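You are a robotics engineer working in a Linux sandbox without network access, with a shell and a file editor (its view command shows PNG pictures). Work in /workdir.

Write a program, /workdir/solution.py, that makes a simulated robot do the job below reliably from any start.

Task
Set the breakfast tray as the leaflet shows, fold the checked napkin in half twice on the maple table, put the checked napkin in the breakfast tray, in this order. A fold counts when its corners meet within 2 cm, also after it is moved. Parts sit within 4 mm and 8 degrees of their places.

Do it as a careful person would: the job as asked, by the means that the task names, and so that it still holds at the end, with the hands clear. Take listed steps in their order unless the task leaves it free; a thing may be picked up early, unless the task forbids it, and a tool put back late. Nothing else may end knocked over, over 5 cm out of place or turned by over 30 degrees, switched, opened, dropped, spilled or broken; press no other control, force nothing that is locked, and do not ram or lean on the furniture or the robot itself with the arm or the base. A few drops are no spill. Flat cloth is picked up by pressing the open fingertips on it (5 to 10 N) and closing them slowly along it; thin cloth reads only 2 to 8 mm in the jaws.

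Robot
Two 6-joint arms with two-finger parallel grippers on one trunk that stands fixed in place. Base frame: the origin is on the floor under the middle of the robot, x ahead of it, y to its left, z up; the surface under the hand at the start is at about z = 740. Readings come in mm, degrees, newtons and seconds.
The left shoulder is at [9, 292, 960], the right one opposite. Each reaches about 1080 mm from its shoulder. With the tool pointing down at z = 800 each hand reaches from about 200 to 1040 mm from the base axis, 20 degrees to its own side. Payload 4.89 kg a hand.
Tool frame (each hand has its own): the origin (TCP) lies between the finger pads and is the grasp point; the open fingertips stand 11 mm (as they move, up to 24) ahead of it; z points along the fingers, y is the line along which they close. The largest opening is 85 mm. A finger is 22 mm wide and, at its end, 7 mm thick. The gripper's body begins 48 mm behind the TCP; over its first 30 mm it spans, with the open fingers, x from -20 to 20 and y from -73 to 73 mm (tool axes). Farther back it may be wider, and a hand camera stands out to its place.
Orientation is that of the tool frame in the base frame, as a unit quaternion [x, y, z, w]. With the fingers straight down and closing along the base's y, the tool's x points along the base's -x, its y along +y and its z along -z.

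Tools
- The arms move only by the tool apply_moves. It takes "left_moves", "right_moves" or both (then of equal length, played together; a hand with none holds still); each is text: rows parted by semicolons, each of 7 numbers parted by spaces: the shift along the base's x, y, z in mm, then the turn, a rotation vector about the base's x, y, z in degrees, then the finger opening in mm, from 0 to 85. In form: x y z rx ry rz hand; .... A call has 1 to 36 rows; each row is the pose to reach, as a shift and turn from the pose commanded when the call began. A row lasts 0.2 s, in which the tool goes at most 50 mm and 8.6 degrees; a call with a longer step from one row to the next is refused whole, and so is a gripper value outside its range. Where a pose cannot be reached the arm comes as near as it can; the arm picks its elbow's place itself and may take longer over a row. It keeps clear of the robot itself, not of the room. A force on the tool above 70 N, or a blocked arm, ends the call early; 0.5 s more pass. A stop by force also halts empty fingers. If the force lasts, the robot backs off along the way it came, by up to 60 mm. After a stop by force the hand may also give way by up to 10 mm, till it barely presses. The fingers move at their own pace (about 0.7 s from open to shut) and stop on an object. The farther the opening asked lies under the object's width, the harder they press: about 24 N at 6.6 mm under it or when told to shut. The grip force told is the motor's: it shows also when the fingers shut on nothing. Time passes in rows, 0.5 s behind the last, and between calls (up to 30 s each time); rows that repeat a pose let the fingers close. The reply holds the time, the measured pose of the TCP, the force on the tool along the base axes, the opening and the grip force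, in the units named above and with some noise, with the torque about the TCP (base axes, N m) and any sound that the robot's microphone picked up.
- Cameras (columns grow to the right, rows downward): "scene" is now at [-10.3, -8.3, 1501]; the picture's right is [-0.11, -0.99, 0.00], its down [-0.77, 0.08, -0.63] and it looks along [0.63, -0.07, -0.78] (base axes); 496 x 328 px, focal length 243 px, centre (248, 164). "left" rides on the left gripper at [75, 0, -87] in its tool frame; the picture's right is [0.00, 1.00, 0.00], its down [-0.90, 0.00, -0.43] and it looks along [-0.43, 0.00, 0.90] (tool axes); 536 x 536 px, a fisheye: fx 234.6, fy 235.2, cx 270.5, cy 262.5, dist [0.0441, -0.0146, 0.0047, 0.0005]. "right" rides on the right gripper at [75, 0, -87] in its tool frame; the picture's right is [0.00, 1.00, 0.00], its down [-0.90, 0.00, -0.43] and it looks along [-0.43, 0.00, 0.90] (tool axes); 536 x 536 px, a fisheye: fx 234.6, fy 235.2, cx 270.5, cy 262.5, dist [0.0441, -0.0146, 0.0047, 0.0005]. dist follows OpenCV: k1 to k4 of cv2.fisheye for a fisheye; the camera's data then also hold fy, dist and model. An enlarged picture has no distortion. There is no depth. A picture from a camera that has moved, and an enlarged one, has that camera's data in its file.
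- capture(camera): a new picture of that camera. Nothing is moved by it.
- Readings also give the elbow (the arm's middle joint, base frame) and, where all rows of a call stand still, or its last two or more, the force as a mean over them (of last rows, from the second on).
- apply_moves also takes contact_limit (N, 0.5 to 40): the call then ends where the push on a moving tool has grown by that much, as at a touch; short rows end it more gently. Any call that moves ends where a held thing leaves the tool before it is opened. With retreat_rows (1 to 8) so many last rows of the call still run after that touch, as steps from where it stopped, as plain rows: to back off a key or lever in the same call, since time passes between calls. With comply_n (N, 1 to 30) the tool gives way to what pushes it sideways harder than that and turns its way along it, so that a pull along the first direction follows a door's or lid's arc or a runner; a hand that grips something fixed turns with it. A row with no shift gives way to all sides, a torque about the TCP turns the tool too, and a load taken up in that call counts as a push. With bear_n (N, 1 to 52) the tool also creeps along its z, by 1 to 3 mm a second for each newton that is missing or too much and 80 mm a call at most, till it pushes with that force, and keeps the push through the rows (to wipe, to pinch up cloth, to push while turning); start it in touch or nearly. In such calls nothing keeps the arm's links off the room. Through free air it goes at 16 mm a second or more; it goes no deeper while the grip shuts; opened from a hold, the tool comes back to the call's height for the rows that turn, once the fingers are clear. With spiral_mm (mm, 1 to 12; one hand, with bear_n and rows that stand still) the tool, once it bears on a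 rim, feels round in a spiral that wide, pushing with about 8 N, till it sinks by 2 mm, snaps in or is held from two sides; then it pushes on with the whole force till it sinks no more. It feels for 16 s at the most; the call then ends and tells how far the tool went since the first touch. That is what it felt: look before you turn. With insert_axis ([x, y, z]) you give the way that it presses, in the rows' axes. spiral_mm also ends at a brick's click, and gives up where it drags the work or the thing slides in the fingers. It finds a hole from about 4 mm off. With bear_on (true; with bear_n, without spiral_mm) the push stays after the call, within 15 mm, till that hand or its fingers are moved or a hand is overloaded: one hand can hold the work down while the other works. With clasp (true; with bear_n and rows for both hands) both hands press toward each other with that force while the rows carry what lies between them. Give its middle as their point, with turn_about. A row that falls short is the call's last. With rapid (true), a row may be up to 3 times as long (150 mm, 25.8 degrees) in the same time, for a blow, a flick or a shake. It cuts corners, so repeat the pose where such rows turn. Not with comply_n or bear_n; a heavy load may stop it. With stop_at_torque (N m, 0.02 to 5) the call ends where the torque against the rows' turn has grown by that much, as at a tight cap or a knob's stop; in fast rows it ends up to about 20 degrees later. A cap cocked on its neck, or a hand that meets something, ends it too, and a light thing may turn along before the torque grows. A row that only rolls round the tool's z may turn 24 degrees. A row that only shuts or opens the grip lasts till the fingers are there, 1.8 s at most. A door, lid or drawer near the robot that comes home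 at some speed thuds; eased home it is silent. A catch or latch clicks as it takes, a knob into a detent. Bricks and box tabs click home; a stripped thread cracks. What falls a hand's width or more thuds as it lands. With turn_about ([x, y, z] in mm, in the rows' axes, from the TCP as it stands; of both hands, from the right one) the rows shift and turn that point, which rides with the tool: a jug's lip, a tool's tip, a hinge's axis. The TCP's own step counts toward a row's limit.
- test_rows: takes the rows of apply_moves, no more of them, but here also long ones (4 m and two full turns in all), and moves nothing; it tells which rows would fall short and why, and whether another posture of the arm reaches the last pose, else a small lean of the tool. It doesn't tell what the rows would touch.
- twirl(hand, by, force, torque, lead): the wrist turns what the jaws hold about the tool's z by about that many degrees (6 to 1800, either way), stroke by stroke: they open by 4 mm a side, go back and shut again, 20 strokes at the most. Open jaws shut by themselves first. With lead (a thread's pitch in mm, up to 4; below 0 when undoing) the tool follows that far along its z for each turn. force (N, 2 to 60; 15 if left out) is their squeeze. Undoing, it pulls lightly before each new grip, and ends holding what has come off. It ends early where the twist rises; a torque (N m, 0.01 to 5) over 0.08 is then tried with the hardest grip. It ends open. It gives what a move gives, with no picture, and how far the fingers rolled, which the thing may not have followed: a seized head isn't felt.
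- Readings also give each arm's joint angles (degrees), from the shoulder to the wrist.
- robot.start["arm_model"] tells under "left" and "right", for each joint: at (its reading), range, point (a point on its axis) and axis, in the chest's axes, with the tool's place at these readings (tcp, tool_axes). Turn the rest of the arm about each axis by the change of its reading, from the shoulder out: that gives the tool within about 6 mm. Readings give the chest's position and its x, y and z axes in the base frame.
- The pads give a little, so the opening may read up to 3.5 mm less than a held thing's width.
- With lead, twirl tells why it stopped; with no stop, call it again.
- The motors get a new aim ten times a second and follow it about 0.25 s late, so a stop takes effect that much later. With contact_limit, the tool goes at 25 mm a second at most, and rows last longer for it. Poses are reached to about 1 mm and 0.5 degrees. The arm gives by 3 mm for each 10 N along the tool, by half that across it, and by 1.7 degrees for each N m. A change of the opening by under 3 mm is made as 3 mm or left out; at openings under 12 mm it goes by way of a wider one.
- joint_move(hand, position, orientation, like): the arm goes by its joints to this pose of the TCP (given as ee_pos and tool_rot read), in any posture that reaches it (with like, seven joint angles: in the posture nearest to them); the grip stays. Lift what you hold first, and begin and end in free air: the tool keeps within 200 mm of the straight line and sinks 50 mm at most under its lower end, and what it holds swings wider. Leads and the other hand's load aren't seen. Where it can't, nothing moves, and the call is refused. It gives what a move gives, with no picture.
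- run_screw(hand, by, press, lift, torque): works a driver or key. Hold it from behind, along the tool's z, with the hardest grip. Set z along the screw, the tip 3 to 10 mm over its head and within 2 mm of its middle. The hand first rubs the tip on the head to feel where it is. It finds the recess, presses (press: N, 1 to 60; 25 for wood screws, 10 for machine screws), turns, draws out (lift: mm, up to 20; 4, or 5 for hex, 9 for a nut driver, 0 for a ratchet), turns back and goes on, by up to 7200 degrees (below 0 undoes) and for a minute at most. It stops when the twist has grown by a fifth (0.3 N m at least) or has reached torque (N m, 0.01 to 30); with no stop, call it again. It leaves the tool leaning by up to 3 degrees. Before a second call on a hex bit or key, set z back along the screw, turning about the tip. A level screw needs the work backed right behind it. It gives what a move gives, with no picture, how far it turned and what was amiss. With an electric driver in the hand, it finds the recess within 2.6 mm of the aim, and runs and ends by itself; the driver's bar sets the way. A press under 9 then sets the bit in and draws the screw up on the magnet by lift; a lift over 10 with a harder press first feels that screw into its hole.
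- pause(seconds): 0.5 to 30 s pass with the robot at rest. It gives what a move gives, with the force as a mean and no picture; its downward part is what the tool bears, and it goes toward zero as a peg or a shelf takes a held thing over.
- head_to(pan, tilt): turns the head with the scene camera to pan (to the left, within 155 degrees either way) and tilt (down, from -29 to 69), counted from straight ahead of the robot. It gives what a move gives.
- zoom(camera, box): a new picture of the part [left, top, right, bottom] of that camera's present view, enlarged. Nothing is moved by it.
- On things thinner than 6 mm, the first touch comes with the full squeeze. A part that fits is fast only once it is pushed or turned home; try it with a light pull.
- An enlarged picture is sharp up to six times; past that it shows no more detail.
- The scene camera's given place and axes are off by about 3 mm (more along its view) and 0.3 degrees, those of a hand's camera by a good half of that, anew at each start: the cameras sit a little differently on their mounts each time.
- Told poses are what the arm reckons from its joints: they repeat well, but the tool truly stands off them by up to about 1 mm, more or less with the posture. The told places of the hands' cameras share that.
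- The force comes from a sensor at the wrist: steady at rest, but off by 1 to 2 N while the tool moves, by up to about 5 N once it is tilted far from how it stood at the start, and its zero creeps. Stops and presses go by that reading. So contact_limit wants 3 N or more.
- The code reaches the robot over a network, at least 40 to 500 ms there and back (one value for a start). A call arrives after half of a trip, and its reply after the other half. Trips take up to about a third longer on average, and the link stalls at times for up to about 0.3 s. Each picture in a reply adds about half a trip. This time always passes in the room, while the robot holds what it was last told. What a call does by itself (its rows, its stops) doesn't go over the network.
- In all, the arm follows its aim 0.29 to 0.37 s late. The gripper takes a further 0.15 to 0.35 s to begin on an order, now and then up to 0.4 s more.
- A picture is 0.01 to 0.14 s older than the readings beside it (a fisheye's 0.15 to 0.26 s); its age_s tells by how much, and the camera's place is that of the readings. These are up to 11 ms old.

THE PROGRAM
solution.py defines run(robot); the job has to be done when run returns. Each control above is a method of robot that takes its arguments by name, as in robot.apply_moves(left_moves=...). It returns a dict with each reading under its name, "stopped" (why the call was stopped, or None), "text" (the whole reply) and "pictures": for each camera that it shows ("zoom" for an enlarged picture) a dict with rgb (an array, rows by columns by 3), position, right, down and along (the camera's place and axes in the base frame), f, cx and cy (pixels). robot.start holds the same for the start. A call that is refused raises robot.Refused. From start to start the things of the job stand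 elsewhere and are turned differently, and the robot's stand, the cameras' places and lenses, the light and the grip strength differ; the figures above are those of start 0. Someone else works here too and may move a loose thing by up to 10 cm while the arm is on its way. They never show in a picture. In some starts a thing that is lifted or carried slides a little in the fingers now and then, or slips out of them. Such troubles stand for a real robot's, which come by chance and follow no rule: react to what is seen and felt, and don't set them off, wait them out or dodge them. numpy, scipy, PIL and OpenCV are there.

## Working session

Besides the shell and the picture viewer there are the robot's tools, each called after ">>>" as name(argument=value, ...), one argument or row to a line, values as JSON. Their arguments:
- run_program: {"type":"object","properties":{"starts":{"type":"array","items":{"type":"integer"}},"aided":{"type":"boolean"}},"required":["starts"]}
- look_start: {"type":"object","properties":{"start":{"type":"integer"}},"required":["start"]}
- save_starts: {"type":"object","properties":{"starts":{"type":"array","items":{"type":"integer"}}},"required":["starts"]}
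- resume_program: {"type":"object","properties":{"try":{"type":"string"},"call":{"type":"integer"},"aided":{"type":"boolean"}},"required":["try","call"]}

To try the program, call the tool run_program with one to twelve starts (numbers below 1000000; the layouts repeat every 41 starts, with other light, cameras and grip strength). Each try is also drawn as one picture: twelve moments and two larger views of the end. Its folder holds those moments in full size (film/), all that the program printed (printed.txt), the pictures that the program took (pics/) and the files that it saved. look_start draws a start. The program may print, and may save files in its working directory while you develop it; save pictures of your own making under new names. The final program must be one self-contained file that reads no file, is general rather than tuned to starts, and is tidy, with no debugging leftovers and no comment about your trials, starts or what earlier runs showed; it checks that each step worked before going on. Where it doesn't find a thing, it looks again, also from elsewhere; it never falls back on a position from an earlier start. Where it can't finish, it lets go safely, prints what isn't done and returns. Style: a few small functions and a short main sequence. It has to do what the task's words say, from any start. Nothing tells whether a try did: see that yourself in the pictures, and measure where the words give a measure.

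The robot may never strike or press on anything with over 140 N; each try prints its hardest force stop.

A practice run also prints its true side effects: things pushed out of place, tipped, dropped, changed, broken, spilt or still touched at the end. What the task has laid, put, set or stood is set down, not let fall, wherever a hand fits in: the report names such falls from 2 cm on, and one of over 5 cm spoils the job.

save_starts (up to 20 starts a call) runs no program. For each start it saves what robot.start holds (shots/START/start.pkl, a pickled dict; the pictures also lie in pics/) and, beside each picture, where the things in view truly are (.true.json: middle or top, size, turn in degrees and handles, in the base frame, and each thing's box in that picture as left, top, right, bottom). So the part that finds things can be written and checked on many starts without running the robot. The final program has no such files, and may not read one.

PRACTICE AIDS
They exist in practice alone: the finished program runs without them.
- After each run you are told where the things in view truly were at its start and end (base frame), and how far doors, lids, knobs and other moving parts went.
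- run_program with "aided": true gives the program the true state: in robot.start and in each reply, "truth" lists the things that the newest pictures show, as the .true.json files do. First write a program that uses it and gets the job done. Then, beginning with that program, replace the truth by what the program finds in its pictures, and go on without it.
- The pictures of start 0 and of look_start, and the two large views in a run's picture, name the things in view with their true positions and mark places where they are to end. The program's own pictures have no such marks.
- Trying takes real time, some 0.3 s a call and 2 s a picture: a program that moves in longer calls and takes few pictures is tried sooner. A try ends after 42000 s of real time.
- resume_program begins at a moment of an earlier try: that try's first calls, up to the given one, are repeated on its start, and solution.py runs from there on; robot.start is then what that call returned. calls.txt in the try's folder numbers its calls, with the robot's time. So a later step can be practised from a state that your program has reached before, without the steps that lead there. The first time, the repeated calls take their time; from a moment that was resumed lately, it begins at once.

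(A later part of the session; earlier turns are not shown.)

```bash
cd /workdir; ls; wc -l src/*.py dev/*.py | tail -60
```

```text
__pycache__
dev
pics
runs
shots
solution.py
src
start0
view
    22 dev/e1.py
    18 dev/e10.py
    39 dev/e11.py
    18 dev/e12.py
    35 dev/e13.py
    11 dev/e14.py
     4 dev/e15.py
     7 dev/e16.py
    10 dev/e17.py
    23 dev/e2.py
    30 dev/e3.py
    59 dev/e4.py
    35 dev/e5.py
   125 dev/e6.py
    91 dev/e7.py
    29 dev/e8.py
    15 dev/e9.py
    60 dev/fake.py
    21 dev/fake2.py
    50 dev/hooks.py
    27 dev/kin.py
    81 dev/lib.py
    17 dev/mont.py
    15 dev/multi.py
    16 dev/reach.py
    12 dev/show.py
    16 dev/t_col.py
    32 dev/t_col2.py
    50 dev/t_egg.py
    24 dev/t_egg2.py
    18 dev/t_egg3.py
    11 dev/t_egg4.py
    25 dev/t_egg5.py
    13 dev/t_egg6.py
    14 dev/t_fold1.py
    17 dev/t_free.py
    16 dev/t_gap1.py
    23 dev/t_holds.py
    23 dev/t_holes.py
     9 dev/t_lay.py
    16 dev/t_leaf.py
    13 dev/t_leaf2.py
    32 dev/t_low.py
    17 dev/t_mask.py
    13 dev/t_pairs.py
    18 dev/t_prof.py
    14 dev/t_reach2.py
     9 dev/t_salt.py
    17 dev/t_scene.py
    18 dev/t_scene2.py
    18 dev/t_sl.py
    12 dev/t_sv.py
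    16 dev/t_sv2.py
    11 dev/t_sv3.py
    13 dev/t_v.py
    14 dev/tips.py
    27 dev/traylog.py
    21 dev/util.py
    10 dev/views.py
  3178 total
```

```bash
cd /workdir; cat src/a_base.py src/b2_set.py
```

```text
"""Set the breakfast tray, fold the checked napkin twice and lay it in the tray."""
from dataclasses import dataclass, field

import cv2
import numpy as np
from scipy import ndimage
from scipy.optimize import least_squares
from scipy.spatial.transform import Rotation

HANDS = ('left', 'right')
SIGN = {'left': 1, 'right': -1}
KEEP = np.nan
TABLE = 740.0           # height of the table top
TOUCH = TABLE + 24.5    # height of the TCP when nearly shut fingertips rest on the table
ARM_BASE = {'left': np.array([60.0, 420.0]), 'right': np.array([60.0, -420.0])}
PARK = {'left': (400, 480), 'right': (400, -600)}
HIGH = 1065.0           # height of a parked hand


class Trouble(Exception):
    """A step cannot be finished."""


# ---------------------------------------------------------------- plane geometry

def unit(v):
    return np.asarray(v, float) / np.linalg.norm(v)


def perp(v):
    return np.array([-v[1], v[0]])


def heading(degrees):
    return np.array([np.cos(np.radians(degrees)), np.sin(np.radians(degrees))])


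def bearing(v):
    return float(np.degrees(np.arctan2(v[1], v[0])))


def wrap(value, period):
    return (value + period / 2) % period - period / 2


def dist(a, b):
    return float(np.linalg.norm(np.subtract(a, b)))


# ---------------------------------------------------------------- arms and cameras

def pose(xy=(KEEP, KEEP), z=KEEP, yaw=KEEP, tilt=KEEP, lean=KEEP, grip=KEEP):
    """A hand's way point; what is left out stays as it is.

    The fingers point down and close across the heading `yaw`. `tilt` swings them toward that
    heading, `lean` swings them to its left. The camera sits on the side opposite the heading.
    """
    return np.array([xy[0], xy[1], z, yaw, tilt, lean, grip], float)


def attitude(p):
    return Rotation.from_euler('ZXY', [p[3], p[5], 180 - p[4]], degrees=True)


def aim(point, back, yaw, tilt, grip=KEEP, lean=0.0):
    """The way point from which the fingers point at a place, `back` mm away."""
    way = pose(point[:2], point[2], yaw, tilt, lean, grip)
    way[:3] -= attitude(way).apply([0, 0, back])
    return way


def finger_length(opening):
    """How far the fingertips stand ahead of the TCP."""
    return float(np.interp(opening, (0, 41, 60, 72, 85), (TOUCH - TABLE, 23.5, 20.5, 16.7, 11)))


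def easy_yaw(hand, xy, yaw):
    """Of the two headings that close the fingers along the same line, the one that suits the arm."""
    outward = bearing(xy - ARM_BASE[hand])
    return outward + wrap(yaw - outward, 180)


def project(picture, points):
    d = np.asarray(points, float) - picture['position']
    x, y, z = d @ picture['right'], d @ picture['down'], d @ picture['along']
    if picture.get('model') == 'fisheye':
        radius = np.hypot(x, y) + 1e-9
        angle = np.arctan2(radius, z)
        scale = angle * np.polyval([*picture['dist'][::-1], 1], angle ** 2) / radius
    else:
        scale = 1 / np.maximum(z, 1e-3)
    return np.stack([picture['cx'] + picture['f'] * x * scale,
                     picture['cy'] + picture.get('fy', picture['f']) * y * scale], -1)


class Rig:
    """The robot, driven by absolute way points."""

    def __init__(self, robot):
        self.robot, self.reply = robot, robot.start
        self.yaw = {hand: 0.0 for hand in HANDS}
        self.grip = {hand: min(85.0, self.width(hand)) for hand in HANDS}
        self.cameras = dict(robot.start['pictures'])
        self.mounted = {hand: (self.position(hand), self.rotation(hand)) for hand in HANDS}
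        self.offset = {camera: np.zeros(3) for camera in (*HANDS, 'scene')}

    def position(self, hand):
        return np.array(self.reply[hand + '_ee_pos'], float)

    def rotation(self, hand):
        return Rotation.from_quat(self.reply[hand + '_tool_rot'])

    def width(self, hand):
        return self.reply[hand + '_gripper_width']

    def pose(self, hand):
        upright = self.rotation(hand) * Rotation.from_euler('Y', -180, degrees=True)
        yaw, lean, tilt = upright.as_euler('ZXY', degrees=True)
        yaw = self.yaw[hand] + wrap(yaw - self.yaw[hand], 360)
        return np.array([*self.position(hand), yaw, -tilt, lean, self.grip[hand]])

    def move(self, step=40, left=None, right=None, **options):
        """Take one hand or both through way points; tells why the move stopped early, if it did."""
        ways = {hand: np.atleast_2d(way) for hand, way in zip(HANDS, (left, right)) if way is not None}
        rapid = options.get('rapid')
        paths = {hand: [self.pose(hand)] for hand in ways}
        for k in range(max(map(len, ways.values()))):
            legs = {hand: np.nan_to_num((way[k] if k < len(way) else pose()) - paths[hand][-1])
                    for hand, way in ways.items()}
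            count = max(max(np.linalg.norm(leg[:3]) / step, np.abs(leg[3:6]).sum() / (20 if rapid else 8))
                        for leg in legs.values())
            count = max(1, int(np.ceil(count)))
            for hand, leg in legs.items():
                start = paths[hand][-1]
                paths[hand] += [start + leg * (i + 1) / count for i in range(count)]
                if rapid:
                    paths[hand].append(start + leg)
        for first in range(1, len(next(iter(paths.values()))), 36):
            stopped = self.send({hand: path[first:first + 36] for hand, path in paths.items()}, options)
            if stopped:
                return stopped
        return None

    def travel(self, **ways):
        """A quick move through free air."""
        return self.move(step=100, rapid=True, **ways)

    def insist(self, step=40, **ways):
        """A move that goes on to its last way point when it is cut short, as by a slip."""
        if self.move(step, **ways):
            self.move(step, **{hand: np.atleast_2d(way)[-1] for hand, way in ways.items()})

    def rows(self, paths):
        rows = {}
        for hand, path in paths.items():
            origin, back, turn, table = self.position(hand), self.rotation(hand).inv(), np.zeros(3), []
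            for way in path:
                short = (attitude(way) * back).as_rotvec(degrees=True)
                turn = min(short, short * (1 - 360 / max(np.linalg.norm(short), 1)), key=lambda v: dist(v, turn))
                table.append((*(way[:3] - origin), *turn, np.clip(np.nan_to_num(way[6], nan=self.grip[hand]), 0, 85)))
            rows[hand + '_moves'] = '; '.join(' '.join(f'{v:.2f}' for v in row) for row in table)
        return rows

    def reaches(self, **paths):
        return 'fall short' not in self.robot.test_rows(**self.rows(paths))['text']

    def send(self, paths, options):
        self.reply = self.robot.apply_moves(**self.rows(paths), **options)
        for hand, path in paths.items():
            self.yaw[hand], self.grip[hand] = path[-1][3], path[-1][6]
        return self.reply['stopped']

    def capture(self, camera):
        self.cameras[camera] = self.robot.capture(camera=camera)['pictures'][camera]
        if camera in HANDS:
            self.mounted[camera] = self.position(camera), self.rotation(camera)
        return self.cameras[camera]

    def camera(self, name):
        """A camera's data at its present place."""
        data = dict(self.cameras[name])
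        if name in HANDS:
            origin, rotation = self.mounted[name]
            turn = self.rotation(name) * rotation.inv()
            data.update({axis: turn.apply(np.array(data[axis])) for axis in ('right', 'down', 'along')})
            data['position'] = self.position(name) + turn.apply(data['position'] - origin)
        return data

    def zoom(self, camera, xy, half, z=TABLE):
        """An enlarged picture of a level square."""
        data = self.camera(camera)
        seen = project(data, [(xy[0] + a, xy[1] + b, z) for a in (-half, half) for b in (-half, half)])
        size = np.array(data['rgb'].shape[1::-1])
        low = np.clip(seen.min(0), 0, size - 24)
        high = np.clip(seen.max(0), low + 24, size)
        picture = dict(self.robot.zoom(camera=camera, box=[int(v) for v in (*low, *high)])['pictures']['zoom'])
        offset = self.offset[camera]
        picture['position'] = picture['position'] + (self.rotation(camera).apply(offset) if camera in HANDS else offset)
        return picture

    def tiles(self, camera, xy, half, z=TABLE):
        """The same in four quarters, for more detail."""
        steps = (-half / 2, half / 2)
        return [self.zoom(camera, (xy[0] + a, xy[1] + b), half / 2 + 12, z) for a in steps for b in steps]


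# ---------------------------------------------------------------- top views

def blur(image, sigma):
    return cv2.GaussianBlur(np.asarray(image, np.float32), (0, 0), sigma)


def morph(mask, operation, radius):
    disc = cv2.getStructuringElement(cv2.MORPH_ELLIPSE, (2 * int(radius) + 1,) * 2)
    return cv2.morphologyEx(mask.astype(np.uint8), operation, disc) > 0


def away(mask):
    return cv2.distanceTransform((~mask).astype(np.uint8), cv2.DIST_L2, 5)


def largest(mask, weight=None):
    labels, count = ndimage.label(mask)
    if not count:
        return mask
    return labels == 1 + np.argmax(ndimage.sum(mask if weight is None else weight, labels, range(1, count + 1)))


class Top:
    """Pictures laid on a level plane; rows run along x, columns along y.

    `light`, `red` and `yellow` are logarithms of the brightness and of two colour ratios, less
    their values on the bare table, so they depend neither on exposure nor on colour cast.
    """

    def __init__(self, pictures, centre, half, z=TABLE + 2, scale=1.0):
        self.z, self.scale, self.origin = z, scale, np.asarray(centre[:2], float) - half
        self.eye = np.asarray(pictures[0]['position'])
        steps = np.arange(int(2 * half / scale)) * scale
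        grid = np.broadcast_arrays(self.origin[0] + steps[:, None], self.origin[1] + steps[None, :], float(z))
        total = weight = 0
        for picture in pictures:
            u, v = np.moveaxis(project(picture, np.stack(grid, -1)) - 0.5, -1, 0).astype(np.float32)
            rows, columns = picture['rgb'].shape[:2]
            share = np.clip(np.minimum(np.minimum(u, columns - 1 - u), np.minimum(v, rows - 1 - v)), 0, 40)
            total = total + share[..., None] * cv2.remap(np.ascontiguousarray(picture['rgb']), u, v, cv2.INTER_LINEAR)
            weight = weight + share
        self.seen = weight > 0
        self.rgb = total / np.maximum(weight, 1e-6)[..., None]
        level = np.clip(blur(self.rgb, 1) / 255, 0.02, 0.985)
        r, g, b = np.moveaxis(np.log(level) - 0.18 * np.log(1 - level ** 4), -1, 0)
        rough = blur(np.abs(blur(g - b, 2) - blur(g - b, 8)), 6)
        plain = self.seen & (rough < 0.035) & (g - b > 0.15)
        plain = plain if plain.any() else np.ones_like(plain)
        bare = plain & (r > np.percentile(r[plain], 80) - 0.25)
        self.light, self.red, self.yellow = (c - np.median(c[bare]) for c in (r, r - g, g - b))

    def world(self, cells):
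        return self.origin + np.asarray(cells, float) * self.scale

    def at(self, image, xy):
        cells = (np.asarray(xy) - self.origin) / self.scale
        flat = cells.reshape(-1, 2).T
        return ndimage.map_coordinates(np.asarray(image, np.float32), flat, order=1).reshape(cells.shape[:-1])


# ---------------------------------------------------------------- setting the tray

MIDDLE = np.array([740.0, -150.0])      # about the middle of the table
PATCHES = [(x, y) for x in (530, 930) for y in (-580, -180, 220)]
LOOK = 150.0                # distance from which the hand looks at a part or a hole
RIM = FLOOR + CUP.height    # height of an egg cup's rim
SQUEEZE = 5.5               # the fingers are told to close this much beyond a part's width


def park(rig):
    rig.travel(**{hand: [pose(z=max(HIGH, rig.position(hand)[2])), pose(PARK[hand], HIGH, 0, 0, 0)] for hand in HANDS})


def survey(rig, pan=-10):
    """Enlarged pictures of the whole table, with the hands out of the way."""
    park(rig)
    rig.robot.head_to(pan=pan, tilt=50)
    rig.capture('scene')
    return [rig.zoom('scene', xy, 215) for xy in PATCHES]


def find_bench(rig):
    """The table's front edge and the two trays, and the pictures that show them."""
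    for pan in (-10, -25, 5):
        pictures = survey(rig, pan)
        top = Top(pictures, MIDDLE, 700, TABLE + 10, 3.0)
        tray, side = see_tray(top), see_side_tray(top)
        if tray and side:
            return Bench(see_front(Top(pictures, MIDDLE, 700, TABLE, 3.0)), tray, side), pictures
    raise Trouble('the two trays are not to be seen')


def find_tray_again(rig, bench):
    for pan in (-10, -25):
        tray = see_tray(Top(survey(rig, pan), MIDDLE, 700, TABLE + 10, 3.0), bench.tray)
        if tray:
            bench.tray = tray
            return
    raise Trouble('the breakfast tray is not to be seen')


def outward(xy):
    return bearing(xy[:2] - ARM_BASE['right'])


def stretch(xy):
    """How far the right arm has to reach for a place."""
    return dist(xy[:2], ARM_BASE['right'])


def inward(way, distance=120):
    """A way point drawn toward the right arm's base, clear of the leaflet and of the end of its reach."""
    return np.r_[way[:2] - distance * heading(outward(way)), way[2:]]


def glance(rig, point, half=70):
    rig.robot.pause(seconds=0.5)
    return rig.zoom('right', point, half, point[2])


def calibrate(rig, bench):
    """See one hole from two sides. That tells how the cameras sit on their mounts and where the tray truly is."""
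    for _ in range(3):
        k = min(range(4), key=lambda k: stretch(bench.tray.hole(k)))
        hole, seen, turns = np.array([*bench.tray.hole(k), BLOCK]), [], []
        for turn in (60, -60):
            rig.travel(right=inward(aim(hole, LOOK, outward(hole) + turn, 0, 70), max(0.0, stretch(hole) - 860)))
            seen.append(see_hole(glance(rig, hole), k, hole[:2], 30))
            turns.append(rig.rotation('right').as_matrix()[:2, :2])
        if all(xy is not None for xy in seen) and dist(*seen) < 11:
            rig.offset['right'][:2] = np.linalg.solve(turns[0] - turns[1], seen[1] - seen[0])
            rig.offset['scene'][:2] = seen[0] + turns[0] @ rig.offset['right'][:2] - hole[:2]
            bench.tray.centre += rig.offset['scene'][:2]
            return
        find_tray_again(rig, bench)
    raise Trouble('the holes of the breakfast tray are not to be seen')


def find_part(rig, bench, kind, count, barren):
    """The foot of the nearest of `count` loose parts of a kind, away from the `barren` places.

    It is looked for on the side tray first, then all over the table.
    """
    elsewhere = [bench.front + (x, y) for y in (0, -250, 250, -500, 500) for x in (370, 130, 610)]
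    for k, xy in enumerate([bench.side.centre] * 2 + elsewhere):
        if k == 1:
            park(rig)
        feet = see_parts(rig.zoom('scene', xy, 160, FLOOR + 30), kind, np.array([*xy, FLOOR]), 190, 0.8)
        feet = [foot[:2] for foot in feet if foot[0] > bench.front[0] + 20 and all(dist(foot[:2], p) > 35 for p in barren)]
        if feet:
            xy = min(feet[:count], key=stretch)
            return np.array([*xy, bench.ground(xy)])
    raise Trouble(f'no loose {kind.name} is to be seen')


def grips(rig, kind):
    return rig.grip['right'] < kind.width - 3.5 < rig.width('right') < kind.width + 3


def pick_up(rig, kind, foot, yaw, tilt):
    waist = foot + (0, 0, kind.waist)
    rig.move(step=45, right=aim(waist, kind.ahead + 42, yaw, tilt))
    if not rig.move(contact_limit=6, right=aim(waist, kind.ahead, yaw, tilt)):
        rig.move(right=pose(grip=kind.width - SQUEEZE))
    return grips(rig, kind)


def backed(rig, distance):
    """The right hand's way point that far back along its fingers."""
    way = rig.pose('right')
    way[:3] -= attitude(way).apply([0, 0, distance])
    return way


def withdraw(rig, opening):
    rig.move(right=pose(grip=opening))
    rig.move(right=backed(rig, LOOK - 15))


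def carry(rig, point, yaw, tilt):
    """Lift the held part and take it to where the hand looks at a place."""
    lift, hover = np.array([0, 0, 25, 0, 0, 0, 0]), aim(point, LOOK, yaw, tilt)
    first = [rig.pose('right') + lift, backed(rig, 90) + lift] if rig.position('right')[2] < 860 else []
    rig.insist(step=45, right=[*first, inward(hover), hover])


def lower(rig, kind, foot, yaw, tilt):
    """Lower the held part to a place, feeling for the hole where it lands on the rim; tells where it got down."""
    def above(height):
        return aim(foot + (0, 0, kind.waist + height), kind.ahead, yaw, tilt)

    def offset():
        return rig.position('right') - above(0)[:3]

    rig.insist(step=45, right=[above(60), above(30)])
    rig.move(contact_limit=4, right=above(-12))
    if kind is not EGG and offset()[2] > 4:
        rig.move(contact_limit=8, right=above(-3))
    if kind is not EGG and offset()[2] > 6:
        rig.move(right=[pose(), pose()], bear_n=8, spiral_mm=4, insert_axis=[0, 0, -1])
    return foot + offset() * (1, 1, 0) if offset()[2] < (16 if kind is EGG else 9) else None


def see_seat(rig, bench, kind, k, yaw, tilt):
    """Carry the held part over its hole; tells where its foot is to go, if the hole, or the cup in it, is seen."""
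    point = np.array([*bench.tray.hole(k), RIM if kind is EGG else BLOCK])
    carry(rig, point, yaw, tilt)
    picture = glance(rig, point)
    if kind is not EGG:
        xy = see_hole(picture, k, point[:2], 18)
        return None if xy is None else np.array([*xy, FLOOR])
    for cup in see_parts(picture, CUP, np.r_[point[:2], FLOOR], 18):
        return (bench.seats[k] if dist(cup, bench.seats[k]) < 5 else cup) + (0, 0, EGG_SEAT)
    return None


def look_at_egg(rig, centre, turns):
    pictures = []
    for turn in turns:
        rig.travel(right=[pose(z=max(rig.position('right')[2], 885)), aim(centre, 85, outward(centre) + turn, 30, 85)])
        pictures.append(glance(rig, centre, 45))
    rig.move(right=pose(z=910))
    return see_egg(pictures, centre, RIM)


def turn_egg(rig, centre, slant):
    """Grip an egg just above its cup's rim and take back all but a little of its slant."""
    angle, out = np.linalg.norm(slant) - 3, outward(centre)
    yaw = out + 30 + wrap(bearing(slant) - out - 30, 180)
    swings = np.outer(np.array([0, angle]) - min(angle / 2, 5), unit(slant))
    swings += heading(out) * max(0.0, (stretch(centre) - 912) / 4.4 - (swings @ heading(out)).min())
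    before, after = swings @ np.transpose([heading(yaw), heading(yaw + 90)])
    depth = max(1.5, centre[2] - RIM - 0.8 - np.radians(np.abs(before)) @ (11, 24))

    def around(swing, height, grip=KEEP):
        return aim(centre + (0, 0, height), finger_length(EGG.width) - depth, yaw, swing[0], grip, swing[1])

    rig.travel(right=inward(around(before, 85, EGG.width + 9), 20))
    rig.move(step=35, right=around(before, 25))
    rig.move(contact_limit=4, right=around(before, 0))
    rig.move(right=pose(grip=EGG.width - SQUEEZE))
    if grips(rig, EGG):
        rig.move(right=[around(before, 1.5 + angle / 5), around(after, 1.5 + angle / 5)])
        rig.move(step=3, contact_limit=3, right=around(after, 0))
    rig.move(right=pose(grip=EGG.width + 9))
    rig.move(right=[backed(rig, 35), inward(backed(rig, 70), 20)])


def sits(rig, kind, foot):
    """Where a part is seen to sit, if it is at its place.

    An egg rolls against its cup's wall, and is turned till it is upright enough.
    """
    waist = foot + (0, 0, kind.waist)
    if kind is not EGG:
        return next(iter(see_parts(glance(rig, waist), kind, foot, 6)), None)
    for allowed in (6.5, 7, 7.2, 7.4, 7.6, 7.8, 8, 8):
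        seen = look_at_egg(rig, waist, (-10, 70)) or look_at_egg(rig, waist, (45, -35))
        if seen is None or np.linalg.norm(seen[1]) < allowed:
            return seen and foot
        turn_egg(rig, np.r_[seen[0][:2], waist[2]], seen[1])
    raise Trouble('an egg does not stay upright in its cup')


def put_in(rig, bench, kind, k, tilt):
    """Lower the held part into hole `k`, or into the cup there; tells where its foot is, if it went in."""
    for again in (False, True):
        if again:
            find_tray_again(rig, bench)
        row = easy_yaw('right', bench.tray.hole(k), bench.tray.yaw)
        yaw = float(np.clip(outward(bench.tray.hole(k)), row - 45, row + 45))
        seat = see_seat(rig, bench, kind, k, yaw, tilt)
        if not grips(rig, kind):
            break
        if seat is not None:
            return lower(rig, kind, seat, yaw, tilt)
    return None


def set_part(rig, bench, kind, k, count):
    """Put one of `count` loose parts of a kind in its place and see that it sits there."""
    barren = [bench.tray.hole(i) for i in range(4)]
    for skew in (0, 0, 0, 35, -35, 70, 0):
        guess = find_part(rig, bench, kind, count, barren)
        tilt = float(np.clip((max(stretch(guess), stretch(bench.tray.hole(k)) + 10) - 875) / 4.6, 0, 33))
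        yaw = outward(guess) + skew * (1 - tilt / 40)
        rig.travel(right=aim(guess + (0, 0, kind.waist), LOOK, yaw, tilt, kind.width + 24))
        feet = see_parts(glance(rig, guess + (0, 0, kind.waist)), kind, guess, 32)
        if not feet:
            barren.append(guess[:2])
        seat = put_in(rig, bench, kind, k, tilt) if feet and pick_up(rig, kind, feet[0], yaw, tilt) else None
        if seat is None and grips(rig, kind):
            carry(rig, feet[0] + (0, 0, kind.waist), yaw, tilt)
            lower(rig, kind, feet[0], yaw, tilt)
        withdraw(rig, kind.width + 10)
        seat = None if seat is None else sits(rig, kind, seat)
        if seat is not None:
            bench.note_seat(k, seat)
            return rig.travel(right=inward(rig.pose('right')))
        park(rig)
    raise Trouble(f'a {kind.name} is not in its place')


def set_tray(rig, bench):
    """As on the leaflet: a cup in each wide hole, an egg in each cup, then the salt, and the pepper at the end."""
    calibrate(rig, bench)
    far, near = sorted((0, 1), key=lambda k: -stretch(bench.tray.hole(k)))
    for kind, k, count in ((CUP, far, 2), (CUP, near, 1), (EGG, far, 2), (EGG, near, 1), (SALT, 2, 1), (PEPPER, 3, 1)):
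        set_part(rig, bench, kind, k, count)
```

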